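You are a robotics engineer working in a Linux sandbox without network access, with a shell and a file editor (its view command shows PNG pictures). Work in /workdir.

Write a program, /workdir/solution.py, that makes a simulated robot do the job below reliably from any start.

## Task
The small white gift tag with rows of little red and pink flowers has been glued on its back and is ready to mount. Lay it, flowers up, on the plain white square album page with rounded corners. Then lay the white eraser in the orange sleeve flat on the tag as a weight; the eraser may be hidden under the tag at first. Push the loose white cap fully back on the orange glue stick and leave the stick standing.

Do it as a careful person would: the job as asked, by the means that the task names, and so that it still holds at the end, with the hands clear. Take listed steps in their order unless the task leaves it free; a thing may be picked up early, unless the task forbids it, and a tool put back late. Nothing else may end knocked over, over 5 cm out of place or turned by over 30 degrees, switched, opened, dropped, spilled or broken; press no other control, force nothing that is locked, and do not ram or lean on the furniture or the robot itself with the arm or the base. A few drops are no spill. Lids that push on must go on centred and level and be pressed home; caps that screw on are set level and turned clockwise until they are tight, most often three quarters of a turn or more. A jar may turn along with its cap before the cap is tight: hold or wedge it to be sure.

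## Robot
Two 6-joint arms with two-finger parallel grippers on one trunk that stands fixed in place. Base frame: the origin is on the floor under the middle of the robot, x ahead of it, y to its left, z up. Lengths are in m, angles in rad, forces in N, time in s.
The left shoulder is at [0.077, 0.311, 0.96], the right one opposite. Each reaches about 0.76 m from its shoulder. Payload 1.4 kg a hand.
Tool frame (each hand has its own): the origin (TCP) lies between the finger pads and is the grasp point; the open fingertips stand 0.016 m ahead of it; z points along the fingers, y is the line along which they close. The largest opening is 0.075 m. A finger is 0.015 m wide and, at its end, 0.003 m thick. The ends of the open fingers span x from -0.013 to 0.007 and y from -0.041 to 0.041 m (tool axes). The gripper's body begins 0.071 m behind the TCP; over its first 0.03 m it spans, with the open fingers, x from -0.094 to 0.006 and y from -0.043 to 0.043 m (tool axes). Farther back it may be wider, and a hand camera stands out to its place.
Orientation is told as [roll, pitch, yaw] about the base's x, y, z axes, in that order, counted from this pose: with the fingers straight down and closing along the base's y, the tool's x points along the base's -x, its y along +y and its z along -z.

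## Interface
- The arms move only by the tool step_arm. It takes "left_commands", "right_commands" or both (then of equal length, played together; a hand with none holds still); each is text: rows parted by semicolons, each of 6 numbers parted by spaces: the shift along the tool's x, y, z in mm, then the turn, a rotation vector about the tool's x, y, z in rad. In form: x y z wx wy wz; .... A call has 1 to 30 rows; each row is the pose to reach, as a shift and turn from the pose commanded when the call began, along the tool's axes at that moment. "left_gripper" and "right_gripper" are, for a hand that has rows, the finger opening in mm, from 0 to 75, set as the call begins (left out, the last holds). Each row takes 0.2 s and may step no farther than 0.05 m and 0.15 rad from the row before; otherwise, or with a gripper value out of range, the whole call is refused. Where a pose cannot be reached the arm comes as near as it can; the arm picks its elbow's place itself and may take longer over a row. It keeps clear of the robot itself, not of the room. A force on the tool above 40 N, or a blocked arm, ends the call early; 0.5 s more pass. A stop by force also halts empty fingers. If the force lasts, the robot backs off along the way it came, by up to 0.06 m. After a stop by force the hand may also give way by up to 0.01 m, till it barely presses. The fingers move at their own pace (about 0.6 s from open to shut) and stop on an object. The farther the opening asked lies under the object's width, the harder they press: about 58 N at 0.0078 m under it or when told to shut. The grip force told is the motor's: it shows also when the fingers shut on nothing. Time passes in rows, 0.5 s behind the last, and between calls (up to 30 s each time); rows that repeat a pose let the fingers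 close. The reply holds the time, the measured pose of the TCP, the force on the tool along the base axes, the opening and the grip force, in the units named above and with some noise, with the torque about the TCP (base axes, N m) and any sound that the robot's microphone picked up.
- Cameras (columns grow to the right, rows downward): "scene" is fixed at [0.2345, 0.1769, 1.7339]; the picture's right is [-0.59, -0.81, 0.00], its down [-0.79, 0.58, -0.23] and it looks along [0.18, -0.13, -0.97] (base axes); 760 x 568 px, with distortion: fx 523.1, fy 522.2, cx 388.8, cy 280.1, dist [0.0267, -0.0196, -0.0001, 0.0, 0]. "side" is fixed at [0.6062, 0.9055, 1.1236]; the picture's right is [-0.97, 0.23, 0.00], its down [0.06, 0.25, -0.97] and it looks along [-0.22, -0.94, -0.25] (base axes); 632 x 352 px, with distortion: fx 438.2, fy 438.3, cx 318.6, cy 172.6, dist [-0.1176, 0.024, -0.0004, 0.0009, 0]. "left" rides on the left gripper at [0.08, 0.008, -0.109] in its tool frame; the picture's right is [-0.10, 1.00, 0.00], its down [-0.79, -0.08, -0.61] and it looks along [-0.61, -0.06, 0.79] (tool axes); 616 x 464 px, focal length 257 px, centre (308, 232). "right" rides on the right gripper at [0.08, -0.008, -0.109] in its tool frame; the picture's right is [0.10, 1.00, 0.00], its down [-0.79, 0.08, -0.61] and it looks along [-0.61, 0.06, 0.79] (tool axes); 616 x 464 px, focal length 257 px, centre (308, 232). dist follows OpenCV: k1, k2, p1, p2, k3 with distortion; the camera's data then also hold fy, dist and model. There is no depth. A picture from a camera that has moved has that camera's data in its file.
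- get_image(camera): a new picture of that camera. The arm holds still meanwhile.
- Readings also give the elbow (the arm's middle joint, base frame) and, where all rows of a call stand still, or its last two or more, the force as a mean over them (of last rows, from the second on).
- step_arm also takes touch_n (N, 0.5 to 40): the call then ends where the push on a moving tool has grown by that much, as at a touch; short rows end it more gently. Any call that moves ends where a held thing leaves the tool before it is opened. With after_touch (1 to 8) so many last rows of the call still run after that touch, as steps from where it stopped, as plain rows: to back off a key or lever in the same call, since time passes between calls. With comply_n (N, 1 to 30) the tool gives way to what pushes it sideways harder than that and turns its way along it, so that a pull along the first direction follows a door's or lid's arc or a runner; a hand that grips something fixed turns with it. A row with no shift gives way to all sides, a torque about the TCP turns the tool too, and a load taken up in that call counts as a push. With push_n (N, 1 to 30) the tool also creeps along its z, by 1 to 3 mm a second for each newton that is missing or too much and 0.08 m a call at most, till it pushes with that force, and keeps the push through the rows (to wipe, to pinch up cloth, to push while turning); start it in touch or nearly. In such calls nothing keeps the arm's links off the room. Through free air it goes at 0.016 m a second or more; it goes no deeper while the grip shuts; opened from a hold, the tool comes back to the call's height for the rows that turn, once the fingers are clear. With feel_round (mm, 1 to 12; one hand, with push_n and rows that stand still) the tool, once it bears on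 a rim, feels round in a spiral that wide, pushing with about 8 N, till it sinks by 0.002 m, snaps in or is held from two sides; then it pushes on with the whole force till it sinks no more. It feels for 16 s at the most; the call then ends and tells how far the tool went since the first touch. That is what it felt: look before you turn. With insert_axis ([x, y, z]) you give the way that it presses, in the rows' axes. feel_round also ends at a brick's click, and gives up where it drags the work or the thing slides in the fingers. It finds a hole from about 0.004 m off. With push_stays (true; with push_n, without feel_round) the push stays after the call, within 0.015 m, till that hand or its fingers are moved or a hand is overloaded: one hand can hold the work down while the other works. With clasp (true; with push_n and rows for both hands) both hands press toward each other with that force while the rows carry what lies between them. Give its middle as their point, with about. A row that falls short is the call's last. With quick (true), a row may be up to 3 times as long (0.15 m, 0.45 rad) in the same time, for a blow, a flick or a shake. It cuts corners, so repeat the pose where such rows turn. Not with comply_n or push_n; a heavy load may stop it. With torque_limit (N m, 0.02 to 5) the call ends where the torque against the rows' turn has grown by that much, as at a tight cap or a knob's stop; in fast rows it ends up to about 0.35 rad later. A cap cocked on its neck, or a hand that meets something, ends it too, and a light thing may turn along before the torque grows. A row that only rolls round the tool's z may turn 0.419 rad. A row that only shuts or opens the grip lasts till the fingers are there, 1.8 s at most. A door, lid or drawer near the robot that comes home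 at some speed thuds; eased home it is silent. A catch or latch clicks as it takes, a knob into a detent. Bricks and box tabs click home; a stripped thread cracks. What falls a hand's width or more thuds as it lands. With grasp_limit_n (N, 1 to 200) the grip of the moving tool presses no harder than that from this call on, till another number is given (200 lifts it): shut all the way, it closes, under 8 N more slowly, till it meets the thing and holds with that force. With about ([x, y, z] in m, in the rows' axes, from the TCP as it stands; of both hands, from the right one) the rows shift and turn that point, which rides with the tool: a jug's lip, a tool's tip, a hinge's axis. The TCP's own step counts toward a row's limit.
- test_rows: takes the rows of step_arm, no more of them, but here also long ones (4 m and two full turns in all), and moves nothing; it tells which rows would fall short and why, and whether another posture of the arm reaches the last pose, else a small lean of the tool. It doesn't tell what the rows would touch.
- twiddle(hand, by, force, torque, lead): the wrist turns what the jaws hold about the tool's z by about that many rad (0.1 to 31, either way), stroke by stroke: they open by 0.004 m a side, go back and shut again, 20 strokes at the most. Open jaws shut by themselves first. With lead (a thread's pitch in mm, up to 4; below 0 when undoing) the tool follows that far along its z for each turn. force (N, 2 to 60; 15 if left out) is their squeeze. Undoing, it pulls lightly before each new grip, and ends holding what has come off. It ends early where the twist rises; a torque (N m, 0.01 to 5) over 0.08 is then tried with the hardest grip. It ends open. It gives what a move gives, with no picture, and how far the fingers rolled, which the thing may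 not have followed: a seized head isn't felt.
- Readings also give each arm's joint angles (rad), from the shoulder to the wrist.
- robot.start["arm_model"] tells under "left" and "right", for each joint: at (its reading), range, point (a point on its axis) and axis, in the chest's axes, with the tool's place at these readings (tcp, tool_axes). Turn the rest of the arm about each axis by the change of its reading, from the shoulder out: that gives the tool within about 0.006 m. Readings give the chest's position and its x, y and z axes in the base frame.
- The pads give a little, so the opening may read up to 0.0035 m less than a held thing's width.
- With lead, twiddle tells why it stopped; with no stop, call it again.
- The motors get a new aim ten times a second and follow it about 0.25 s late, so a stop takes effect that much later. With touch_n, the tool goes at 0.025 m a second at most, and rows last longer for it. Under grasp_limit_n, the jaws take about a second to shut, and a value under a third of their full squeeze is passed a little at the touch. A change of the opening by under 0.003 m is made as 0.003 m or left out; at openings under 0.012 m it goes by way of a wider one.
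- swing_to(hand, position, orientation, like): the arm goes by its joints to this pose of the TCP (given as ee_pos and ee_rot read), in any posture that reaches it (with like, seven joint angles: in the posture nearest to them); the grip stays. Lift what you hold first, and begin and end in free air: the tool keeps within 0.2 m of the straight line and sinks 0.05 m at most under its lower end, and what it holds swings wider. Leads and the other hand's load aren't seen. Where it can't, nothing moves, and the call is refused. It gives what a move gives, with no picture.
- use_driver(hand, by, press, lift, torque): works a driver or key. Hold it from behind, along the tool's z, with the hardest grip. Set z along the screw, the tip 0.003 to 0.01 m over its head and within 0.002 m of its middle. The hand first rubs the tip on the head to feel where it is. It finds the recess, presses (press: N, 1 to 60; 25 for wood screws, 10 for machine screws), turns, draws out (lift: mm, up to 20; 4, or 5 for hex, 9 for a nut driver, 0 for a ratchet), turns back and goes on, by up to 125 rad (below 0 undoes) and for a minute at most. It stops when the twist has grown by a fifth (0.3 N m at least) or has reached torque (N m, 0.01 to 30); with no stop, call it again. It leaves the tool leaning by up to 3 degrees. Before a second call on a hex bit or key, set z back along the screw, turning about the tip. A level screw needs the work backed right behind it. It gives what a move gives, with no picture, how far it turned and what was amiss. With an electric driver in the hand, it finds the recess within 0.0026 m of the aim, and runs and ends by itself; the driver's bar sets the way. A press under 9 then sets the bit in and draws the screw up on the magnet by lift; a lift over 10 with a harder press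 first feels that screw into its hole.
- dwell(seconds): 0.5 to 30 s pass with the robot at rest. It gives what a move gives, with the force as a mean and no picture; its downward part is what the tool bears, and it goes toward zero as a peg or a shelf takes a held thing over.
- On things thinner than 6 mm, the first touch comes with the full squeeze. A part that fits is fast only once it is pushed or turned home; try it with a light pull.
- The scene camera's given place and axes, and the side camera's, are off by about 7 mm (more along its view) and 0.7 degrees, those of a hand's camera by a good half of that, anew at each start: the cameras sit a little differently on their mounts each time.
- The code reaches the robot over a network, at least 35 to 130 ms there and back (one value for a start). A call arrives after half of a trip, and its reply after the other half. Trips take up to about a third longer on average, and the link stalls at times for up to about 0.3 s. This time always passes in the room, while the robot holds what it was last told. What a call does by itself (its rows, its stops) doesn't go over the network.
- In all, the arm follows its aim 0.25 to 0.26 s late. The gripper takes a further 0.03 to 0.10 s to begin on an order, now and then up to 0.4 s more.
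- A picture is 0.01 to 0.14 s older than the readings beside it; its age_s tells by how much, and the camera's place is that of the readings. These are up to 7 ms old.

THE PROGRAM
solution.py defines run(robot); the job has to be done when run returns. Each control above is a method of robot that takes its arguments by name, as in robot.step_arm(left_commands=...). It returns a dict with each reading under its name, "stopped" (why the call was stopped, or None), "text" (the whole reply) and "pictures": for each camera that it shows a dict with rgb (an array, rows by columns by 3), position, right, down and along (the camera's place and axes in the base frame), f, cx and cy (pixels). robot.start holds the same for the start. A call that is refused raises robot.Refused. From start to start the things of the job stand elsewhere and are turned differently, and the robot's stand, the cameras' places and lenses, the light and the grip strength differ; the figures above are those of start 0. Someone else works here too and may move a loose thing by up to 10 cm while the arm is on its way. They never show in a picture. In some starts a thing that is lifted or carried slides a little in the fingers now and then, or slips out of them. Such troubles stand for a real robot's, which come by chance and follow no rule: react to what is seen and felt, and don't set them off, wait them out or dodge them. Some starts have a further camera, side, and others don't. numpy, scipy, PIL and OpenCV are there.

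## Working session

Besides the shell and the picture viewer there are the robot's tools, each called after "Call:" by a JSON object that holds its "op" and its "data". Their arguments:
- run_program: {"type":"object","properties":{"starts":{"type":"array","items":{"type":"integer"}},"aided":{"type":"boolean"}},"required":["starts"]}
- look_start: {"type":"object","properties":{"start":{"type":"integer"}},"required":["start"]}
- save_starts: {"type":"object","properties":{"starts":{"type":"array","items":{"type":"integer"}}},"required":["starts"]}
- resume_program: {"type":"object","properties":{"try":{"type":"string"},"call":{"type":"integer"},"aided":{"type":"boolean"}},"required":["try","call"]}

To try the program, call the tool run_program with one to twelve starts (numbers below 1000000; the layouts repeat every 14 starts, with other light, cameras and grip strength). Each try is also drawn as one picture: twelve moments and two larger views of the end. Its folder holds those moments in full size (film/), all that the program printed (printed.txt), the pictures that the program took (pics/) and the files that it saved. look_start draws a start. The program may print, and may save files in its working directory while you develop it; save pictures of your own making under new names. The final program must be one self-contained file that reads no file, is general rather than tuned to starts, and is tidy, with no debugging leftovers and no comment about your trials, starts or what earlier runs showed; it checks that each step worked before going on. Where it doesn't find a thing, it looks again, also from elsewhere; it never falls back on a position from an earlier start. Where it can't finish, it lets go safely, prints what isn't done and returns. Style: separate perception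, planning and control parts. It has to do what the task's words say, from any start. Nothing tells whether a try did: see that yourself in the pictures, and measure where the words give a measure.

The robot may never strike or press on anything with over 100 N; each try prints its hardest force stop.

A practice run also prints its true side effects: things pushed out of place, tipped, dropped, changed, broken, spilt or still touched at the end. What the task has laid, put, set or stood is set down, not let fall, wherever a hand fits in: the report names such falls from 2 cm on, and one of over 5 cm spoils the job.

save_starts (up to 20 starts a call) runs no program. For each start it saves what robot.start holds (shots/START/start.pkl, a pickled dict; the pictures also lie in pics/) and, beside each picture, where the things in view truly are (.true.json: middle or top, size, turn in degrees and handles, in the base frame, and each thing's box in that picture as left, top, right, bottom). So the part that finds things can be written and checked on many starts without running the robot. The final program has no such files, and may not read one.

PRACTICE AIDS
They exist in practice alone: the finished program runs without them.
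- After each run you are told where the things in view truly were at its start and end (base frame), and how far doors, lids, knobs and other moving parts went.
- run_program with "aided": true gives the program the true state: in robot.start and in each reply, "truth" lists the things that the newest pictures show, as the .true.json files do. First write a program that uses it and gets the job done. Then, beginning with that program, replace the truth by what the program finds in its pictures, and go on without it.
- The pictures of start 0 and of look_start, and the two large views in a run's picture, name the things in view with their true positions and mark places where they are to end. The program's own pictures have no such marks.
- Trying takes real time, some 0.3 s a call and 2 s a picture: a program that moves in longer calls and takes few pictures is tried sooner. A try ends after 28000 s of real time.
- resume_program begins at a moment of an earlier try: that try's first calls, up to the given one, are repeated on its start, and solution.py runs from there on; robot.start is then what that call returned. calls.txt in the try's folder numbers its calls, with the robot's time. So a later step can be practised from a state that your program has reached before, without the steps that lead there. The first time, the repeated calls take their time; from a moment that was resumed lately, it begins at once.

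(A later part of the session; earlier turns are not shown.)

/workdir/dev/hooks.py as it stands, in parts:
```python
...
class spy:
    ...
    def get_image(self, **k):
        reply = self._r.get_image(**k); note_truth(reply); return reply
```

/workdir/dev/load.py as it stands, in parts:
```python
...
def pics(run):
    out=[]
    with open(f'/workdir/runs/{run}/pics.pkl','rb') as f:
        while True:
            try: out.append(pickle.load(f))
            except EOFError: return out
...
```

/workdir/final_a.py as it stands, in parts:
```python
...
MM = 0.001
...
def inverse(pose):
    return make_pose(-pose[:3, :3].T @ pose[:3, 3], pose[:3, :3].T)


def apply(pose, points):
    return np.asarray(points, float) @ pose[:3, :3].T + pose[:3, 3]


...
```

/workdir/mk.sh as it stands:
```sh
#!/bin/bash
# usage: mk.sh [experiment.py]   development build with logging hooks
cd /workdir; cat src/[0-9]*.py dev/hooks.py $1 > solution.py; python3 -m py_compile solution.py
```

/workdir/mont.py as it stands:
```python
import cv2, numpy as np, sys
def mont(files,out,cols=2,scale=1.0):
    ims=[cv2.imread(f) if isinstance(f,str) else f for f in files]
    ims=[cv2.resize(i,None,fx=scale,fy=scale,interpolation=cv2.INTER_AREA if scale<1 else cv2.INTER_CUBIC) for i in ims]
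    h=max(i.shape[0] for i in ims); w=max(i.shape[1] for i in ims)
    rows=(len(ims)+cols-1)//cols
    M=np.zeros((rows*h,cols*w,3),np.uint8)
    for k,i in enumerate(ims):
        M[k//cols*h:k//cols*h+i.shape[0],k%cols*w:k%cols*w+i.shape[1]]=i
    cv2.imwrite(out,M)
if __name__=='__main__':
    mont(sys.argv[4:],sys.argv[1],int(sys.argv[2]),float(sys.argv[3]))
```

View /workdir/runs/042_start108/film.png

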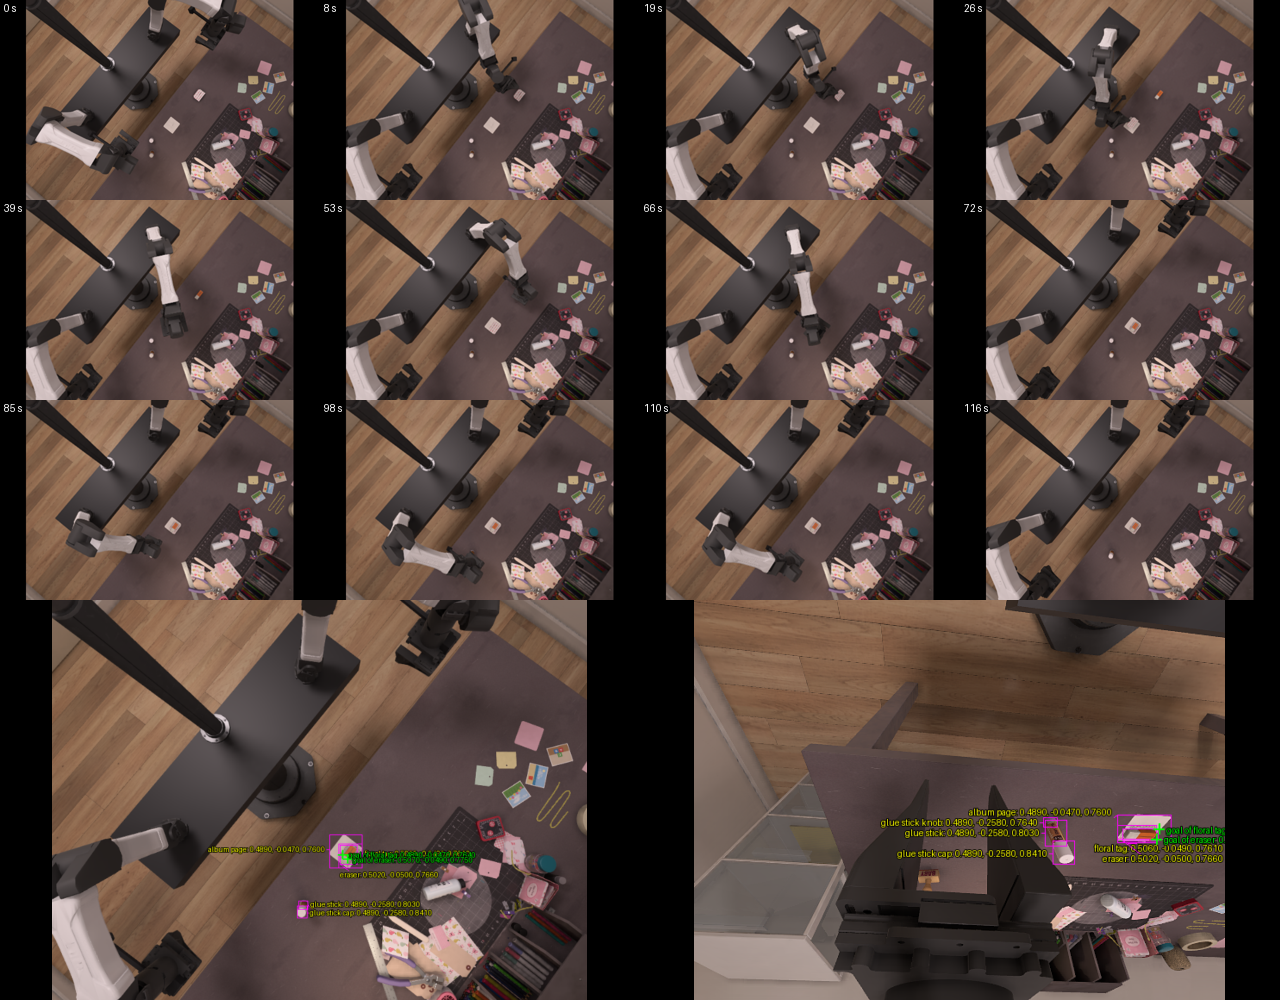

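```bash
cd /workdir; ls runs/042_start108 runs/042_start108/pics runs/042_start108/film | head -100; cat runs/042_start*/printed.txt; cut -c1-150 runs/042_start108/calls.txt | sed -n 1,50p
```

```text
runs/042_start108:
calls.txt
film
film.png
pics
printed.txt
solution.py

runs/042_start108/film:
00_0s.png
01_8s.png
02_19s.png
03_26s.png
04_39s.png
05_53s.png
06_66s.png
07_72s.png
08_85s.png
09_98s.png
10_110s.png
11_116s.png

runs/042_start108/pics:
000_left.json
000_left.png
000_right.json
000_right.png
000_scene.json
000_scene.png
000_side.json
000_side.png
003_scene.json
003_scene.png
006_left.json
006_left.png
012_left.json
012_left.png
016_left.json
016_left.png
023_left.json
023_left.png
024_scene.json
024_scene.png
027_left.json
027_left.png
029_left.json
029_left.png
040_left.json
040_left.png
041_left.json
041_left.png
045_left.json
045_left.png
048_left.json
048_left.png
051_left.json
051_left.png
057_left.json
057_left.png
060_left.json
060_left.png
062_left.json
062_left.png
067_left.json
067_left.png
073_scene.json
073_scene.png
076_right.json
076_right.png
079_right.json
079_right.png
082_right.json
082_right.png
085_right.json
085_right.png
088_right.json
088_right.png
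090_right.json
090_right.png
093_right.json
093_right.png
096_right.json
096_right.png
100_right.json
100_right.png
102_right.json
102_right.png
104_right.json
104_right.png
107_right.json
107_right.png
109_right.json
109_right.png
116_right.json
116_right.png
117_right.json
117_right.png
1 1.4 s swing_to
2 2.1 s step_arm
3 2.2 s get_image
4 4.1 s swing_to
5 4.9 s step_arm
6 5.0 s get_image
7 6.3 s step_arm
8 7.6 s swing_to
9 8.4 s step_arm
10 10.8 s step_arm
11 10.9 s get_image
12 12.8 s step_arm
13 13.6 s step_arm
14 13.7 s get_image
15 14.6 s step_arm
16 16.2 s step_arm
17 17.2 s step_arm
18 18.8 s step_arm
19 20.6 s step_arm
20 20.7 s get_image
21 20.8 s get_image
22 25.9 s step_arm
23 25.9 s get_image
24 28.0 s step_arm
25 28.1 s get_image
26 29.1 s step_arm
27 30.5 s step_arm
28 32.9 s step_arm
29 34.1 s step_arm
30 35.3 s step_arm
31 37.5 s step_arm
32 38.7 s swing_to
33 39.5 s step_arm
34 39.5 s get_image
35 39.7 s get_image
36 40.5 s step_arm
37 41.8 s swing_to
38 42.6 s step_arm
39 42.6 s get_image
40 45.4 s step_arm
41 45.5 s get_image
42 47.2 s step_arm
43 48.0 s step_arm
44 48.1 s get_image
45 49.4 s step_arm
46 50.2 s step_arm
47 53.0 s step_arm
48 54.6 s step_arm
49 54.7 s get_image
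50 60.0 s step_arm
```

```bash
cd /workdir; cat > dev/pshow.py <<'E'
import sys,cv2
sys.path.insert(0,'/workdir')
from mont import mont
run=sys.argv[1]; sc=float(sys.argv[2]); ims=[]
for k in sys.argv[3:]:
    im=cv2.imread(f'/workdir/runs/{run}/pics/{k}.png')[70:400,110:510].copy()
    cv2.putText(im,str(k),(5,20),0,.7,(0,255,0),2); ims.append(im)
mont(ims,'v/a.png',max(1,min(len(ims),int(1300/(400*sc)))),sc)
E
python3 dev/pshow.py 042_start108 1.05 016_left 023_left 027_left 029_left 040_left 067_left
```

```text
(no output)
```

View /workdir/v/a.png

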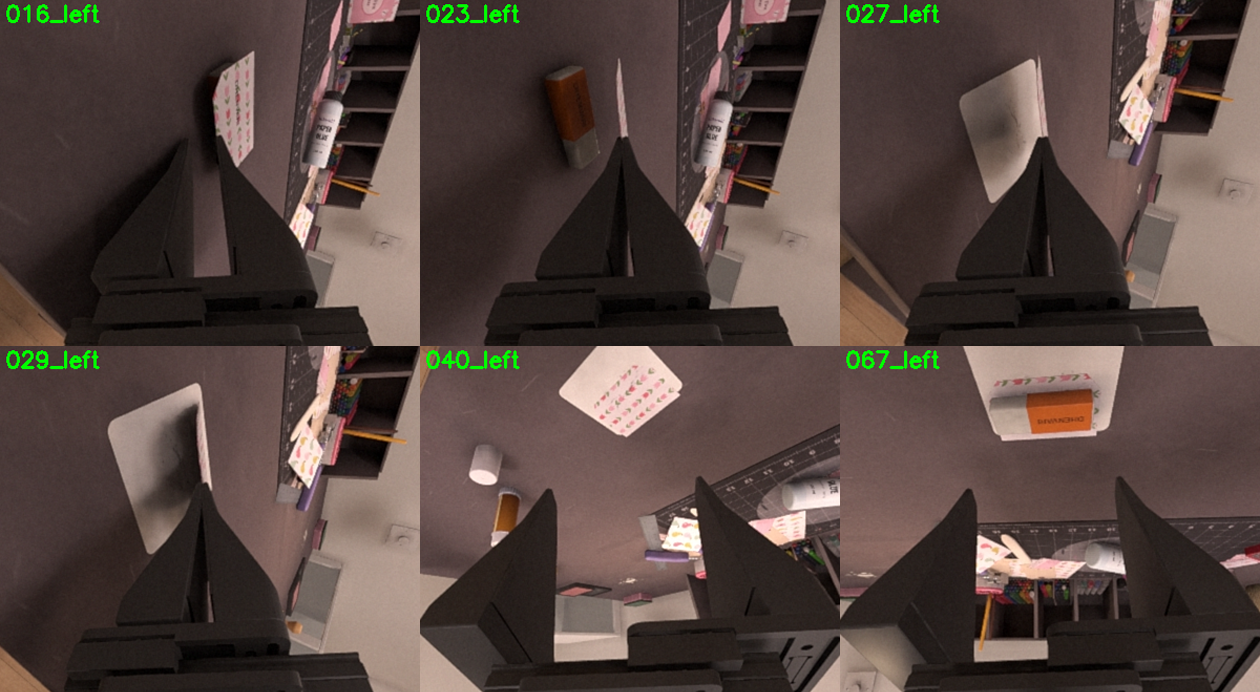

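```bash
cd /workdir; cat > dev/t1.py <<'E'
import sys,cv2
sys.path.insert(0,'/workdir')
from mont import mont
ims=[]
for run,ks in (('042_start108',['023','027','029']),('042_start109',None),('042_start111',None)):
    import glob,os
    fs=sorted(glob.glob(f'runs/{run}/pics/*_left.png'))
    ks=ks or [os.path.basename(f)[:3] for f in fs[4:7]]
    for k in ks:
        im=cv2.imread(f'runs/{run}/pics/{k}_left.png')[95:225,265:335].copy()
        im=cv2.resize(im,None,fx=2,fy=2,interpolation=cv2.INTER_CUBIC)
        cv2.putText(im,str(k),(5,20),0,.5,(0,255,0),1); ims.append(im)
mont(ims,'v/a.png',9,1.0)
import numpy as np
a=cv2.imread('v/a.png'); cv2.imwrite('v/a.png',cv2.resize(a,None,fx=1.2,fy=2,interpolation=cv2.INTER_CUBIC))
E
python3 dev/t1.py
```

```text
(no output)
```

View /workdir/v/a.png

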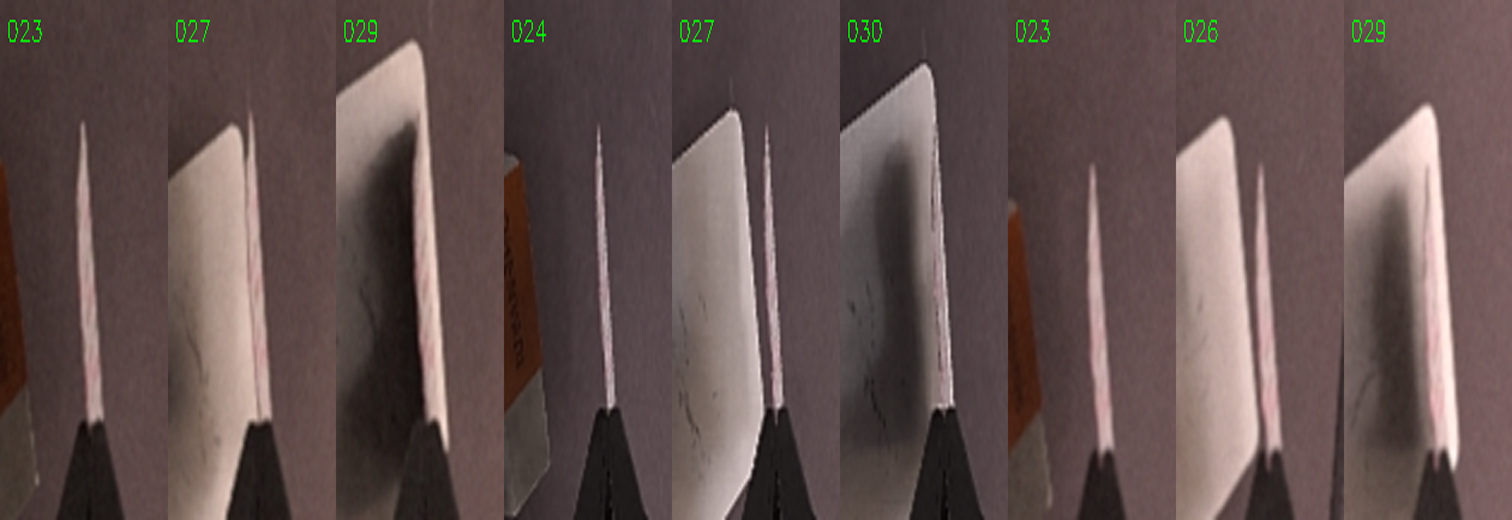

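```bash
cd /workdir; ./mk.sh
```

```text
(no output)
```

Call:
{"op": "run_program", "data": {"starts": [108], "aided": true}}

```text
start 108: the program ran to its end; ended at 131 s after 118 calls; force stops 0; side effects: none; picture: runs/043_start108/film.png
truly, at the start (base frame, m): floral tag middle [0.499, 0.21, 0.772], turned -90.0 degrees; album page middle [0.482, -0.049, 0.76], turned 90.0 degrees; eraser middle [0.5, 0.21, 0.766], turned -90.0 degrees; glue stick middle [0.491, -0.258, 0.803], turned -103.0 degrees; glue core middle [0.491, -0.258, 0.823], slid to -0.0 (shut 0.0, open 0.012); glue stick cap middle [0.44, -0.2, 0.777], turned -90.0 degrees; glue stick knob middle [0.491, -0.258, 0.764], turned to -0.0 degrees (shut 0.0, open 720.0)
truly, at the end (base frame, m): floral tag middle [0.489, -0.049, 0.761], turned -91.0 degrees; album page middle [0.485, -0.05, 0.76], turned 90.0 degrees; eraser middle [0.489, -0.053, 0.767], turned -90.0 degrees; glue stick middle [0.489, -0.258, 0.803], turned -103.0 degrees; glue stick cap middle [0.489, -0.258, 0.841], turned -102.0 degrees; glue core middle [0.489, -0.258, 0.823], slid to 0.0 (shut 0.0, open 0.012); glue stick knob middle [0.489, -0.258, 0.764], turned to 0.0 degrees (shut 0.0, open 720.0)
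truly, parts that move: glue core slides from 0 (shut) to 12 (open) mm: -0 at the start, -0 to -0 on the way, 0 at the end; glue stick knob turns from 0 (shut) to 720 (open) degrees: -0 at the start, -0 to -0 on the way, 0 at the end; tag end turns from 0 (shut) to 80 (open) degrees: 0 at the start, 0 to 0 on the way, 0 at the end; clip jaw turns from 0 (shut) to 32 (open) degrees: 2 at the start, 2 to 2 on the way, 2 at the end; tin lid turns from 0 (shut) to 115 (open) degrees: -0 at the start, -0 to -0 on the way, -0 at the end; tag end turns from 0 (shut) to 80 (open) degrees: 0 at the start, 0 to 0 on the way, 0 at the end; booklet cover turns from 0 (shut) to 178 (open) degrees: -0 at the start, -0 to -0 on the way, -0 at the end; tag end turns from 0 (shut) to 80 (open) degrees: -0 at the start, -0 to -0 on the way, -0 at the end
```

```bash
cd /workdir; grep -E "PIC|plan|track|RES|^    l t" runs/043_start108/dev.txt | sed -n 18,50p | cut -c1-200; echo; for d in runs/03[3-8]_start*; do echo -n "$(basename $d) "; grep -h "tag on page" $d/res.txt | head -1 | sed 's/array//g' | cut -c1-120; echo; done | grep -v '^$' | head -60
```

```text
    l t 16.1 p [472.6 208.9 778.7] lag [ 0.5  1.1 -3.6] lead [-4.  7. -8. 13. -5. -5.] F [-3.5 -0.3  3.5] w 14.3 g 0.1  
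    l t 17.1 p [471.5 209.7 783.8] lag [0.7 1.3 2.4] lead [ -4. -11.   1.  10.  -0.  -2.] F [ 0.6 -1.2 -3.9] w 14.3 g 0.0  
    l t 18.7 p [471.6 209.7 793.3] lag [-0.9  0.5  0.5] lead [ -1. -11.   2.  18.  -2.   3.] F [ 1.4 -1.  -3.6] w 0.0 g 14.6  
    l t 20.5 p [471.2 209.9 817.7] lag [-0.7  0.4  2.5] lead [  1. -13.   3.   9.   2.   2.] F [ 1.9 -0.4 -4.5] w 0.0 g 14.5  
    PIC 4 left
    PIC 5 scene
  plan lay the tag score 0.86 [(1, 31)]
    l t 25.8 p [438.9 -35.7 815.7] lag [-1.5  0.2 -3.4] lead [ 4. 11. -7.  9.  7.  3.] F [-2.2  3.8  2.3] w 0.0 g 14.2  
    PIC 6 left
  track album page [ -1.1  -17.62   0.     0.01   0.    -0.2 ]
  plan lay the tag score 0.86 [(1, 31)]
    l t 27.7 p [456.9 -51.8 797.9] lag [ 0.7  0.6 -4.6] lead [-2. 14. -9.  6. -2. -8.] F [-3.   4.3  2.4] w 0.0 g 14.4  
    PIC 7 left
  track album page [ 2.31  2.02 -0.    0.02  0.01  0.2 ]
    l t 28.8 p [459.2 -51.6 792.4] lag [ 1.2  1.8 -7.7] lead [-4. 19. -4. -8. -5. -8.] F [-2.6  4.6  4. ] w 0.0 g 14.7  
    l t 29.6 p [459.4 -51.7 792.3] lag [ -0.9   4.8 -10.6] lead [-4. 18.  8. -8. -4. -8.] F [-2.8  2.6  2.9] w 0.0 g 14.7  
    l t 30.4 p [459.4 -51.7 792.4] lag [ -1.1   4.9 -10.8] lead [-4. 18.  9. -8. -4. -8.] F [-1.  1.  3.] w 0.0 g 14.4  
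    l t 31.2 p [459.4 -51.7 792.3] lag [ -1.1   4.9 -10.7] lead [-4. 18.  9. -8. -4. -8.] F [-1.5  0.9  2. ] w 0.0 g 14.8  
    l t 32.0 p [459.4 -51.6 792.3] lag [ -1.1   4.8 -10.7] lead [-4. 18.  8. -8. -4. -8.] F [-1.6  1.4  3.2] w 0.0 g 15.4  
    l t 32.8 p [459.4 -51.6 792.2] lag [ -1.2   4.8 -10.6] lead [-3. 18.  8. -7. -4. -8.] F [-1.2  0.7  3.8] w 0.0 g 14.9  
    l t 34.2 p [459.4 -51.5 792.1] lag [ -1.2   4.7 -10.5] lead [ -4.  17.  10. -10.  -5. -10.] F [-1.   0.2  3. ] w 8.1 g 0.1  
    l t 37.1 p [436.6 -49.6 783.7] lag [-1.2 -1.7  7.1] lead [  5. -15.   2.   7.  10.   5.] F [ 3.9 -6.6 -5.7] w 14.0 g 0.0  
    l t 38.3 p [428.3 -51.7 813.5] lag [-1.1  0.7  6. ] lead [  3. -14.   5.   7.  11.   5.] F [ 2.4 -2.7 -1.6] w 14.0 g 0.1  
    l t 39.5 p [427.3 -49.6 813.8] lag [-0.1 -1.4  5.7] lead [  2. -11.  -3.   9.   5.   2.] F [ 1.8 -3.6 -2.5] w 75.0 g 0.0  
    l t 41.7 p [428.1 -48.5 898.6] lag [ 0.  -2.6  9.9] lead [  3. -14. -15.  17.   4.   5.] F [ 0.8  0.8 -2.8] w 75.0 g 0.0  
    l t 42.9 p [454.2 -22.5 901.6] lag [-1.1 -2.3 -1.7] lead [ 3.  8. -9.  4. -4.  3.] F [-8.5  8.3 -3. ] w 75.0 g 0.1  
    l t 43.6 p [454.2 -22.1 901.8] lag [-1.1 -2.7 -1.9] lead [  3.  10. -10.   5.  -7.   1.] F [-5.5  4.2 -1.7] w 75.0 g 0.0  
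    PIC 8 left
    PIC 9 left
RES tag on page [ 3.95 -1.85] 0 ('true', array([4., 1., 1.]), -91.0, 90.0)
    l t 44.7 p [455.1 -20.5 898.3] lag [-1.2 -2.6 -1.9] lead [ 3.  9. -9.  4. -7.  3.] F [-4.6  5.7 -1.2] w 75.0 g 0.1  
    l t 46.0 p [458.3 217.9 898.7] lag [-2.7 -0.2  1.3] lead [ -3. -11.  10.   1. -12.   1.] F [ 7.3 -2.   0.5] w 75.0 g 0.0  
    l t 46.8 p [457.8 218.2 898. ] lag [-2.2 -0.5  2. ] lead [  0. -12.   8.   1.  -5.   1.] F [ 3.7  0.  -0.4] w 75.0 g 0.1  

033_start4 
034_start4 
035_start12 tag on page [-3.37 -1.12] 13 ('true', ([-2.,  1.,  1.]), -138.0, -149.0)
035_start14 tag on page [-0.42 -1.93] -1 ('true', ([-1.,  0.,  1.]), -86.0, -84.0)
035_start15 tag on page [ 1.09 -3.78] 0 ('true', ([ 1., -2.,  1.]), -94.0, -2.0)
035_start16 tag on page [-1.65 -1.35] 1 ('true', ([0., 0., 1.]), -135.0, 44.0)
035_start17 tag on page [-1.65 -2.05] -1 ('true', ([-1., -1.,  1.]), -135.0, 136.0)
035_start4 tag on page [5.   0.95] -11 ('true', ([5., 3., 1.]), -91.0, -80.0)
035_start7 tag on page [-2.15 -4.02] 0 ('true', ([-1., -2.,  1.]), -147.0, 34.0)
035_start8 tag on page [0.55 2.15] -1 ('true', ([0., 4., 1.]), -64.0, 118.0)
036_start18 tag on page [-2.59 -1.98] 22 ('true', ([-1.,  0.,  1.]), -149.0, -80.0)
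036_start19 tag on page [-0.08 -0.47] 0 ('true', ([1., 1., 1.]), -136.0, 45.0)
036_start20 tag on page [-1.16 -1.84] 0 ('true', ([1., 0., 1.]), -146.0, 34.0)
036_start21 tag on page [-2.56 -3.59] 0 ('true', ([-1., -3.,  1.]), -148.0, 34.0)
036_start22 tag on page [2.14 1.24] 0 ('true', ([0., 4., 1.]), -63.0, 118.0)
036_start23 tag on page [-1.16 -4.1 ] -1 ('true', ([ 0., -2.,  1.]), -114.0, 67.0)
036_start24 tag on page [1.15 0.6 ] 0 ('true', ([1., 3., 1.]), -91.0, 90.0)
036_start25 tag on page [ 1.17 -0.11] 1 ('true', ([1., 2., 1.]), -85.0, -85.0)
036_start26 tag on page [-1.96 -3.69] 12 ('true', ([-1., -3.,  1.]), -140.0, -150.0)
036_start27 tag on page [-0.05 -0.74] -1 ('true', ([-1.,  2.,  1.]), -70.0, -159.0)
036_start28 tag on page [ 1.66 -0.13] -1 ('true', ([1., 3., 1.]), -84.0, -84.0)
036_start29 tag on page [ 1.09 -1.71] 0 ('true', ([2., 0., 1.]), -94.0, -2.0)
037_start0 tag on page [-0.24 -1.6 ] -3 ('true', ([-1.,  1.,  1.]), -86.0, -84.0)
037_start1 tag on page [-2.29 -0.43] -2 ('true', ([-2.,  2.,  1.]), -96.0, -2.0)
037_start2 tag on page [-2.18 -2.92] 1 ('true', ([ 0., -2.,  1.]), -136.0, 44.0)
037_start3 tag on page [-1.33 -5.07] 0 ('true', ([ 1., -3.,  1.]), -135.0, 136.0)
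037_start4 tag on page [-0.25 -2.9 ] -10 ('true', ([-1., -1.,  1.]), -90.0, -80.0)
037_start5 tag on page [-3.23 -1.52] 0 ('true', ([-1.,  1.,  1.]), -135.0, 45.0)
038_start0 tag on page [ 1.18 -0.97] -3 ('true', ([1., 1., 1.]), -87.0, -84.0)
038_start1 
038_start11 tag on page [ 3.3  -1.84] 0 ('true', ([3., 0., 1.]), -86.0, -85.0)
038_start2 tag on page [-2.53 -1.87] 2 ('true', ([-1., -1.,  1.]), -136.0, 44.0)
038_start3 tag on page [-0.29 -6.12] 0 ('true', ([ 1., -4.,  1.]), -135.0, 136.0)
038_start5 tag on page [ 0.1  -2.05] 0 ('true', ([1., 0., 1.]), -136.0, 45.0)
038_start6 tag on page [-1.66 -2.75] 0 ('true', ([ 1., -1.,  1.]), -146.0, 34.0)
038_start7 tag on page [-1.86 -1.49] 0 ('true', ([0., 0., 1.]), -146.0, 34.0)
038_start8 grep: runs/033_start4/res.txt: No such file or directory
grep: runs/034_start4/res.txt: No such file or directory
```

```bash
cd /workdir; cat > dev/probe.py <<'E'
def run(robot):
    s = robot.start
    print({k: s[k] for k in s if k.startswith("left_") and k != "left_elbow"})
    for cam in ("left", "scene"):
        r = robot.get_image(camera=cam)
        for t in r["truth"]:
            if t["name"] in ("floral tag", "album page"):
                print(cam, {k: t[k] for k in t if k in ("name", "centre", "yaw", "tilt", "foot_top_z")})
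E
cp dev/probe.py solution.py
```

```text
(no output)
```

Call:
{"op": "resume_program", "data": {"try": "042_start108", "call": 19, "aided": true}}

```text
start 108: the program ran to its end; ended at 21 s after 2 calls; force stops 0; side effects: tag floral is still touched; picture: runs/044_start108/film.png
truly, at the start (base frame, m): floral tag middle [0.499, 0.21, 0.772], turned -90.0 degrees; album page middle [0.482, -0.049, 0.76], turned 90.0 degrees; eraser middle [0.5, 0.21, 0.766], turned -90.0 degrees; glue stick middle [0.491, -0.258, 0.803], turned -103.0 degrees; glue core middle [0.491, -0.258, 0.823], slid to -0.0 (shut 0.0, open 0.012); glue stick cap middle [0.44, -0.2, 0.777], turned -90.0 degrees; glue stick knob middle [0.491, -0.258, 0.764], turned to -0.0 degrees (shut 0.0, open 720.0)
truly, at the end (base frame, m): floral tag middle [0.501, 0.21, 0.801], turned -91.0 degrees; album page middle [0.482, -0.049, 0.76], turned 90.0 degrees; eraser middle [0.499, 0.21, 0.766], turned -90.0 degrees; glue stick middle [0.491, -0.258, 0.803], turned -103.0 degrees; plain gift tag middle [0.683, 0.415, 0.76], turned 121.0 degrees; clip jaw middle [0.769, 0.102, 0.768], turned to 2.0 degrees (shut 0.0, open 32.0); tag end middle [0.706, 0.429, 0.76], turned to 0.0 degrees (shut 0.0, open 80.0); tin lid middle [0.801, 0.292, 0.774], turned to -0.0 degrees (shut 0.0, open 115.0); eyelet tin middle [0.801, 0.292, 0.767], turned -127.0 degrees; glue core middle [0.491, -0.258, 0.823], slid to -0.0 (shut 0.0, open 0.012); glue bottle middle [0.801, 0.064, 0.782], turned 146.0 degrees; booklet middle [0.814, 0.093, 0.763], turned -78.0 degrees; booklet cover middle [0.814, 0.092, 0.764], turned to -0.0 degrees (shut 0.0, open 178.0); tag end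 middle [0.83, 0.141, 0.766], turned to -0.0 degrees (shut 0.0, open 80.0); floral-backed gift tag middle [0.83, 0.116, 0.765], turned -177.0 degrees; tag end middle [0.726, 0.491, 0.76], turned to 0.0 degrees (shut 0.0, open 80.0)
truly, parts that move: glue core slides from 0 (shut) to 12 (open) mm: -0 at the start, -0 to -0 on the way, -0 at the end; glue stick knob turns from 0 (shut) to 720 (open) degrees: -0 at the start, -0 to -0 on the way, -0 at the end; tag end turns from 0 (shut) to 80 (open) degrees: 0 at the start, 0 to 0 on the way, 0 at the end; clip jaw turns from 0 (shut) to 32 (open) degrees: 2 at the start, 2 to 2 on the way, 2 at the end; tin lid turns from 0 (shut) to 115 (open) degrees: -0 at the start, -0 to -0 on the way, -0 at the end; tag end turns from 0 (shut) to 80 (open) degrees: 0 at the start, 0 to 0 on the way, 0 at the end; booklet cover turns from 0 (shut) to 178 (open) degrees: -0 at the start, -0 to -0 on the way, -0 at the end; tag end turns from 0 (shut) to 80 (open) degrees: -0 at the start, -0 to -0 on the way, -0 at the end
{'left_ee_pos': [0.4737, 0.205, 0.8207], 'left_ee_rot': [1.045, 0.059, -1.597], 'left_force': [1.2, -0.2, -2.9], 'left_wrist_torque': [-0.01, -0.1, 0.02], 'left_width': 0.0, 'left_grip_force': 14.3, 'left_joint angles': [0.48, 0.574, 0.0, 2.494, -0.918, 1.99, -1.379]}
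left {'name': 'floral tag', 'centre': [0.501, 0.21, 0.801], 'yaw': -91.0, 'tilt': 30, 'foot_top_z': [0.788, 0.814]}
left {'name': 'album page', 'centre': [0.482, -0.049, 0.76], 'yaw': 90.0, 'tilt': 0, 'foot_top_z': [0.76, 0.76]}
scene {'name': 'floral tag', 'centre': [0.501, 0.21, 0.801], 'yaw': -91.0, 'tilt': 30, 'foot_top_z': [0.788, 0.814]}
scene {'name': 'album page', 'centre': [0.482, -0.049, 0.76], 'yaw': 90.0, 'tilt': 0, 'foot_top_z': [0.76, 0.76]}
```

Call:
{"op": "resume_program", "data": {"try": "042_start108", "call": 24, "aided": true}}

```text
start 108: the program ran to its end; ended at 28 s after 2 calls; force stops 0; side effects: tag floral is still touched; picture: runs/045_start108/film.png
truly, at the start (base frame, m): floral tag middle [0.499, 0.21, 0.772], turned -90.0 degrees; album page middle [0.482, -0.049, 0.76], turned 90.0 degrees; eraser middle [0.5, 0.21, 0.766], turned -90.0 degrees; glue stick middle [0.491, -0.258, 0.803], turned -103.0 degrees; glue core middle [0.491, -0.258, 0.823], slid to -0.0 (shut 0.0, open 0.012); glue stick cap middle [0.44, -0.2, 0.777], turned -90.0 degrees; glue stick knob middle [0.491, -0.258, 0.764], turned to -0.0 degrees (shut 0.0, open 720.0)
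truly, at the end (base frame, m): floral tag middle [0.491, -0.052, 0.775], turned -92.0 degrees; album page middle [0.482, -0.049, 0.76], turned 90.0 degrees; eraser middle [0.499, 0.21, 0.766], turned -90.0 degrees; glue stick middle [0.491, -0.258, 0.803], turned -103.0 degrees; glue stick cap middle [0.44, -0.2, 0.777], turned -90.0 degrees; glue core middle [0.491, -0.258, 0.823], slid to -0.0 (shut 0.0, open 0.012); glue stick knob middle [0.491, -0.258, 0.764], turned to -0.0 degrees (shut 0.0, open 720.0); bone folder middle [0.786, -0.111, 0.765], turned -174.0 degrees; pear card middle [0.775, -0.168, 0.776], turned 23.0 degrees; clip jaw middle [0.769, 0.102, 0.768], turned to 2.0 degrees (shut 0.0, open 32.0); glue bottle middle [0.801, 0.064, 0.782], turned 146.0 degrees; offcut card middle [0.779, -0.221, 0.76], turned 19.0 degrees; booklet cover middle [0.814, 0.092, 0.764], turned to -0.0 degrees (shut 0.0, open 178.0); booklet middle [0.814, 0.093, 0.763], turned -78.0 degrees; cutting mat middle [0.85, 0.05, 0.761], turned -90.0 degrees; floral-backed gift tag middle [0.83, 0.116, 0.765], turned -177.0 degrees
truly, parts that move: glue core slides from 0 (shut) to 12 (open) mm: -0 at the start, -0 to -0 on the way, -0 at the end; glue stick knob turns from 0 (shut) to 720 (open) degrees: -0 at the start, -0 to -0 on the way, -0 at the end; clip jaw turns from 0 (shut) to 32 (open) degrees: 2 at the start, 2 to 2 on the way, 2 at the end; tag end turns from 0 (shut) to 80 (open) degrees: 0 at the start, 0 to 0 on the way, 0 at the end; tin lid turns from 0 (shut) to 115 (open) degrees: -0 at the start, -0 to -0 on the way, -0 at the end; booklet cover turns from 0 (shut) to 178 (open) degrees: -0 at the start, -0 to -0 on the way, -0 at the end; tag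 end turns from 0 (shut) to 80 (open) degrees: -0 at the start, -0 to -0 on the way, -0 at the end
{'left_ee_pos': [0.4577, -0.0579, 0.8019], 'left_ee_rot': [1.035, 0.051, -1.594], 'left_force': [-3.0, 4.3, 2.3], 'left_wrist_torque': [-0.04, -0.09, 0.06], 'left_width': 0.0, 'left_grip_force': 13.1, 'left_joint angles': [1.009, 0.977, 0.0, 1.562, -0.124, 2.391, -0.941]}
left {'name': 'floral tag', 'centre': [0.491, -0.052, 0.775], 'yaw': -92.0, 'tilt': 31, 'foot_top_z': [0.762, 0.789]}
left {'name': 'album page', 'centre': [0.482, -0.049, 0.76], 'yaw': 90.0, 'tilt': 0, 'foot_top_z': [0.76, 0.76]}
scene {'name': 'floral tag', 'centre': [0.491, -0.052, 0.775], 'yaw': -92.0, 'tilt': 31, 'foot_top_z': [0.762, 0.789]}
scene {'name': 'album page', 'centre': [0.482, -0.049, 0.76], 'yaw': 90.0, 'tilt': 0, 'foot_top_z': [0.76, 0.76]}
```

Call:
{"op": "resume_program", "data": {"try": "042_start108", "call": 27, "aided": true}}

```text
start 108: the program ran to its end; ended at 31 s after 2 calls; force stops 0; side effects: none; picture: runs/046_start108/film.png
truly, at the start (base frame, m): floral tag middle [0.499, 0.21, 0.772], turned -90.0 degrees; album page middle [0.482, -0.049, 0.76], turned 90.0 degrees; eraser middle [0.5, 0.21, 0.766], turned -90.0 degrees; glue stick middle [0.491, -0.258, 0.803], turned -103.0 degrees; glue core middle [0.491, -0.258, 0.823], slid to -0.0 (shut 0.0, open 0.012); glue stick cap middle [0.44, -0.2, 0.777], turned -90.0 degrees; glue stick knob middle [0.491, -0.258, 0.764], turned to -0.0 degrees (shut 0.0, open 720.0)
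truly, at the end (base frame, m): floral tag middle [0.497, -0.051, 0.761], turned -91.0 degrees; album page middle [0.496, -0.049, 0.76], turned 92.0 degrees; eraser middle [0.499, 0.21, 0.766], turned -90.0 degrees; glue stick middle [0.491, -0.258, 0.803], turned -103.0 degrees; glue stick cap middle [0.44, -0.2, 0.777], turned -90.0 degrees; glue stick knob middle [0.491, -0.258, 0.764], turned to -0.0 degrees (shut 0.0, open 720.0); glue core middle [0.491, -0.258, 0.823], slid to -0.0 (shut 0.0, open 0.012); bone folder middle [0.786, -0.111, 0.765], turned -174.0 degrees; pear card middle [0.775, -0.168, 0.776], turned 23.0 degrees; clip jaw middle [0.769, 0.102, 0.768], turned to 2.0 degrees (shut 0.0, open 32.0); glue bottle middle [0.801, 0.064, 0.782], turned 146.0 degrees; offcut card middle [0.779, -0.221, 0.76], turned 19.0 degrees; booklet cover middle [0.814, 0.092, 0.764], turned to -0.0 degrees (shut 0.0, open 178.0); booklet middle [0.814, 0.093, 0.763], turned -78.0 degrees; cutting mat middle [0.85, 0.05, 0.761], turned -90.0 degrees; floral-backed gift tag middle [0.83, 0.116, 0.765], turned -177.0 degrees
truly, parts that move: glue core slides from 0 (shut) to 12 (open) mm: -0 at the start, -0 to -0 on the way, -0 at the end; glue stick knob turns from 0 (shut) to 720 (open) degrees: -0 at the start, -0 to -0 on the way, -0 at the end; clip jaw turns from 0 (shut) to 32 (open) degrees: 2 at the start, 2 to 2 on the way, 2 at the end; booklet cover turns from 0 (shut) to 178 (open) degrees: -0 at the start, -0 to -0 on the way, -0 at the end
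{'left_ee_pos': [0.4601, -0.056, 0.7932], 'left_ee_rot': [1.035, 0.054, -1.599], 'left_force': [-0.6, -0.4, 2.3], 'left_mean force': [-0.01, -1.59, 1.74], 'left_wrist_torque': [0.02, -0.01, 0.01], 'left_width': 0.0081, 'left_grip_force': 0.1, 'left_joint angles': [1.002, 0.997, 0.0, 1.567, -0.157, 2.384, -0.955]}
left {'name': 'floral tag', 'centre': [0.497, -0.051, 0.761], 'yaw': -91.0, 'tilt': 0, 'foot_top_z': [0.76, 0.761]}
left {'name': 'album page', 'centre': [0.496, -0.049, 0.76], 'yaw': 92.0, 'tilt': 0, 'foot_top_z': [0.76, 0.76]}
scene {'name': 'floral tag', 'centre': [0.497, -0.051, 0.761], 'yaw': -91.0, 'tilt': 0, 'foot_top_z': [0.76, 0.761]}
scene {'name': 'album page', 'centre': [0.496, -0.049, 0.76], 'yaw': 92.0, 'tilt': 0, 'foot_top_z': [0.76, 0.76]}
```

```bash
cd /workdir; cat > dev/t2.py <<'E'
from load import *
import pickle
out=[]
for d in sorted(glob.glob('runs/0[2-4]*_start*')):
    run=os.path.basename(d)
    if not os.path.exists(d+'/pics.pkl'): continue
    try: P=pics(run)
    except Exception as e: print(run,e); continue
    H=[p for p in P if p.get('side')=='left' and p['opening']<0.002 and 'floral tag' in p.get('truth',{}) and p['truth']['floral tag'].get('tilt',0)>20]
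    if len(H)<3: continue
    rel=[apply(inverse(p['tool']),p['truth']['floral tag']['centre'])/MM for p in H[:3]]
    print(run,*[r.round(1) for r in rel],[p['truth']['floral tag']['foot_top_z'][0] for p in H[:3]])
    out.append((run,H[:3]))
pickle.dump(out,open('dev/held_tags.pkl','wb'))
E
python3 dev/t2.py > /tmp/o.txt; wc -l /tmp/o.txt; tail -75 /tmp/o.txt; du -sh runs
```

```text
57 /tmp/o.txt
029_start1 [ 3.   3.6 37.8] [11.8  3.2 44.1] [ 9.3  7.1 43.3] [0.789, 0.782, 0.768]
029_start2 [ 1.9 -1.1 28.1] [-1.5 -1.3 28.7] [ 0.2 -1.9 27.3] [0.789, 0.785, 0.766]
029_start3 [ 3.4  0.1 35.3] [ 7.9 -2.9 35.7] [ 8.4 -4.8 37. ] [0.788, 0.782, 0.764]
029_start4 [-1.5 -3.2 28.5] [-3.6 -4.3 31.1] [-0.5 -5.7 30.2] [0.788, 0.783, 0.764]
029_start5 [ 0.5 -0.3 32.7] [ 2.8 -3.1 30.8] [ 3.3 -0.9 29.3] [0.788, 0.783, 0.769]
029_start6 [ 1.9 -3.4 30.1] [-2.3 -5.4 29.2] [-2.3 -4.7 27.8] [0.788, 0.783, 0.766]
030_start1 [ 2.5  3.  39.8] [11.1  3.2 51.2] [ 8.3  5.5 48.8] [0.788, 0.778, 0.764]
030_start2 [-0.5 -2.1 29.4] [-2.  -1.9 29.5] [ 1.1 -2.5 28.1] [0.788, 0.785, 0.767]
030_start3 [ 3.4  0.8 35.2] [ 7.9 -2.7 34.8] [ 8.1 -5.  36.7] [0.788, 0.781, 0.764]
030_start4 [-1.1 -3.3 29.2] [-3.8 -3.3 31.8] [-0.3 -5.4 30.8] [0.788, 0.782, 0.764]
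030_start5 [ 2.8 -0.9 34.6] [ 5.3 -3.5 32.3] [ 5.1 -0.5 30.1] [0.788, 0.783, 0.768]
031_start10 [ 4.9 -1.6 37.6] [ 7.3 -2.4 41.8] [ 5.8 -0.8 37.6] [0.786, 0.779, 0.766]
031_start11 [ 1.7 -4.  25.5] [ 1.3 -6.3 26.9] [-1.  -4.4 23.7] [0.789, 0.782, 0.769]
031_start12 [ 2.4  0.3 32.6] [ 3.3 -3.1 31. ] [ 3.8  3.7 27.3] [0.788, 0.783, 0.772]
031_start13 [ 3.2 -3.7 28.4] [ 4.  -3.8 28.9] [ 2.7 -4.3 25.9] [0.789, 0.786, 0.772]
031_start4 [-0.8 -2.9 29.4] [-3.5 -4.3 31.8] [-0.  -5.9 31.4] [0.788, 0.783, 0.764]
031_start7 [-1.5  0.6 33.8] [-0.3 -0.5 32.1] [ 0.7 -0.5 31. ] [0.788, 0.789, 0.771]
031_start8 [ 5.5 -3.2 28.8] [ 8.4 -8.8 39.2] [ 7.  -4.1 35.6] [0.79, 0.773, 0.761]
031_start9 [-2.7 -1.8 31.5] [ 0.1 -4.6 32.8] [-2.4 -1.8 30.1] [0.788, 0.783, 0.769]
032_start2 [-0.2 -2.4 30.2] [-3.8 -1.7 30. ] [-0.8 -2.1 28. ] [0.789, 0.786, 0.766]
032_start4 [ 0.5 -2.8 27.3] [-1.2 -4.1 30.8] [ 0.8 -5.9 30.7] [0.788, 0.784, 0.764]
032_start8 [ 5.1 -2.6 30.9] [ 9.2 -7.9 40.6] [ 7.5 -2.9 36.6] [0.789, 0.774, 0.762]
032_start9 [-2.8 -1.9 32.1] [-0.2 -4.9 33.4] [-1.6 -0.9 32. ] [0.787, 0.782, 0.768]
035_start12 [-2.8  0.1 34.4] [-1.8 -0.4 35.8] [ 1.3  0.9 33.9] [0.788, 0.784, 0.767]
035_start14 [-4.5 -1.  34.1] [-1.3 -1.  39.1] [-4.6  3.1 37.4] [0.788, 0.781, 0.768]
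035_start15 [10.7 -1.6 30.4] [ 9.8 -1.7 35.9] [ 5.5  1.3 34.5] [0.79, 0.781, 0.768]
035_start16 [ 3.5  0.5 33.9] [ 4.   0.  31.4] [ 6.8 -0.4 29.9] [0.79, 0.786, 0.771]
035_start17 [ 4.6  2.6 36.6] [ 8.  -1.  31.2] [ 6.6 -0.2 31.4] [0.789, 0.787, 0.769]
035_start4 [ 4.9 -0.3 34.1] [ 3.5 -4.4 31. ] [ 4.9 -2.2 35.3] [0.787, 0.784, 0.764]
035_start7 [ 2.1 -0.5 33.6] [ 2.  -3.5 31.3] [ 1.8 -0.8 30.8] [0.788, 0.785, 0.771]
035_start8 [ 8.1  1.2 33.7] [ 6.9  1.6 42.8] [ 4.6  4.8 40.2] [0.789, 0.782, 0.767]
036_start18 [ 4.  -1.2 31.7] [ 3.5 -5.1 29.4] [ 2.3 -3.  28.8] [0.79, 0.784, 0.768]
036_start19 [-0.4  1.2 35.6] [ 3.9  0.4 34.3] [ 3.3  2.1 34.3] [0.788, 0.784, 0.77]
036_start20 [ 6.7  0.3 34.8] [10.  -5.7 29.4] [ 9.6 -2.7 30.2] [0.788, 0.783, 0.768]
036_start21 [-4.  -0.  34.9] [-1.4 -0.5 35.6] [-0.3  1.6 33.6] [0.788, 0.785, 0.771]
036_start22 [ 6.4  1.5 36.9] [ 4.8  2.4 43. ] [ 3.7  5.6 43.5] [0.789, 0.782, 0.766]
036_start23 [-3.7 -1.5 30.1] [-0.4 -2.  32.6] [-1.2  0.5 32.8] [0.788, 0.785, 0.769]
036_start24 [-0.6  0.9 35. ] [ 2.2 -1.2 37.9] [-0.6  2.4 35.9] [0.789, 0.782, 0.767]
036_start25 [ 2.3 -1.6 30.7] [ 4.1 -2.4 30.6] [ 2.6 -1.7 28.9] [0.789, 0.785, 0.769]
036_start26 [-2.2  0.8 33.8] [ 3.4 -0.5 33.6] [-0.6  1.8 35.1] [0.79, 0.784, 0.767]
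036_start27 [ 3.1 -1.7 30.7] [ 4.7 -1.1 31.3] [ 2.2 -1.6 29.3] [0.789, 0.785, 0.767]
036_start28 [-2.4  1.6 36.4] [-1.5  0.3 40.6] [-5.1  4.3 38.9] [0.787, 0.782, 0.769]
036_start29 [10.2 -1.3 31.4] [11.8 -2.4 38.5] [ 6.9  2.1 36.8] [0.789, 0.781, 0.769]
037_start0 [-5.6  1.4 36.4] [-3.5  1.1 40.4] [-7.1  3.7 38.7] [0.788, 0.783, 0.769]
037_start1 [-3.9  1.5 36.1] [-3.9  1.6 43.6] [-5.1  6.7 41.8] [0.787, 0.78, 0.767]
037_start2 [ 2.   0.3 35.2] [ 1.8 -1.6 32.4] [ 3.9 -2.  31. ] [0.788, 0.786, 0.765]
037_start3 [-5.2  0.5 36. ] [-2.8  0.6 37.5] [-5.7  1.3 37.9] [0.785, 0.782, 0.769]
037_start4 [ 3.5  0.2 31.5] [ 2.3 -4.4 28.8] [ 2.7 -2.2 33.6] [0.79, 0.784, 0.765]
037_start5 [-3.   1.7 35.1] [ 2.5  0.3 34.8] [ 1.7  2.  35.1] [0.789, 0.783, 0.768]
038_start0 [-6.5  0.7 37. ] [-3.5  1.  41. ] [-7.7  4.  38.5] [0.789, 0.783, 0.768]
038_start11 [ 3.1 -2.5 29.3] [ 3.7 -4.2 33.7] [ 2.5 -1.6 32.6] [0.788, 0.782, 0.764]
038_start2 [ 3.1  0.5 33.5] [ 3.7 -1.4 31.4] [ 6.1 -1.5 30.2] [0.788, 0.787, 0.768]
038_start3 [-6.2 -0.5 34.8] [-3.1  0.2 36.4] [-7.   1.7 37.2] [0.789, 0.782, 0.77]
038_start5 [-1.6  1.5 35.5] [ 0.1  0.8 35.9] [-1.4 -0.9 35.3] [0.789, 0.785, 0.831]
038_start6 [-4.7 -2.8 30.2] [-1.8 -2.4 36.9] [-2.   0.9 36.5] [0.787, 0.783, 0.769]
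038_start7 [ 3.1 -0.2 34. ] [ 2.7 -2.1 31.1] [ 3.2 -0.7 30.7] [0.789, 0.787, 0.77]
043_start108 [-0.   0.7 34.2] [ 2.5 -0.9 36.8] [ 0.6 -1.9 35.2] [0.788, 0.783, 0.765]
4.8G	runs
```

Call:
{"op": "resume_program", "data": {"try": "042_start108", "call": 26, "aided": true}}

```text
start 108: the program ran to its end; ended at 29 s after 2 calls; force stops 0; side effects: none; picture: runs/047_start108/film.png
truly, at the start (base frame, m): floral tag middle [0.499, 0.21, 0.772], turned -90.0 degrees; album page middle [0.482, -0.049, 0.76], turned 90.0 degrees; eraser middle [0.5, 0.21, 0.766], turned -90.0 degrees; glue stick middle [0.491, -0.258, 0.803], turned -103.0 degrees; glue core middle [0.491, -0.258, 0.823], slid to -0.0 (shut 0.0, open 0.012); glue stick cap middle [0.44, -0.2, 0.777], turned -90.0 degrees; glue stick knob middle [0.491, -0.258, 0.764], turned to -0.0 degrees (shut 0.0, open 720.0)
truly, at the end (base frame, m): floral tag middle [0.497, -0.051, 0.761], turned -91.0 degrees; album page middle [0.496, -0.049, 0.76], turned 92.0 degrees; eraser middle [0.499, 0.21, 0.766], turned -90.0 degrees; glue stick middle [0.491, -0.258, 0.803], turned -103.0 degrees; glue stick cap middle [0.44, -0.2, 0.777], turned -90.0 degrees; glue stick knob middle [0.491, -0.258, 0.764], turned to -0.0 degrees (shut 0.0, open 720.0); glue core middle [0.491, -0.258, 0.823], slid to -0.0 (shut 0.0, open 0.012); bone folder middle [0.786, -0.111, 0.765], turned -174.0 degrees; pear card middle [0.775, -0.168, 0.776], turned 23.0 degrees; clip jaw middle [0.769, 0.102, 0.768], turned to 2.0 degrees (shut 0.0, open 32.0); glue bottle middle [0.801, 0.064, 0.782], turned 146.0 degrees; offcut card middle [0.779, -0.221, 0.76], turned 19.0 degrees;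 booklet cover middle [0.814, 0.092, 0.764], turned to -0.0 degrees (shut 0.0, open 178.0); booklet middle [0.814, 0.093, 0.763], turned -78.0 degrees; cutting mat middle [0.85, 0.05, 0.761], turned -90.0 degrees; floral-backed gift tag middle [0.83, 0.116, 0.765], turned -177.0 degrees
truly, parts that move: glue core slides from 0 (shut) to 12 (open) mm: -0 at the start, -0 to -0 on the way, -0 at the end; glue stick knob turns from 0 (shut) to 720 (open) degrees: -0 at the start, -0 to -0 on the way, -0 at the end; clip jaw turns from 0 (shut) to 32 (open) degrees: 2 at the start, 2 to 2 on the way, 2 at the end; booklet cover turns from 0 (shut) to 178 (open) degrees: -0 at the start, -0 to -0 on the way, -0 at the end
{'left_ee_pos': [0.4604, -0.0566, 0.7942], 'left_ee_rot': [1.038, 0.047, -1.594], 'left_force': [-0.8, -1.5, 3.4], 'left_wrist_torque': [0.09, -0.01, 0.08], 'left_width': 0.0, 'left_grip_force': 12.5, 'left_joint angles': [1.002, 0.998, 0.0, 1.564, -0.157, 2.388, -0.949]}
left {'name': 'floral tag', 'centre': [0.495, -0.05, 0.771], 'yaw': -92.0, 'tilt': 24, 'foot_top_z': [0.76, 0.781]}
left {'name': 'album page', 'centre': [0.493, -0.049, 0.76], 'yaw': 91.0, 'tilt': 1, 'foot_top_z': [0.759, 0.761]}
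scene {'name': 'floral tag', 'centre': [0.497, -0.051, 0.761], 'yaw': -91.0, 'tilt': 0, 'foot_top_z': [0.76, 0.761]}
scene {'name': 'album page', 'centre': [0.496, -0.049, 0.76], 'yaw': 92.0, 'tilt': 0, 'foot_top_z': [0.76, 0.76]}
```

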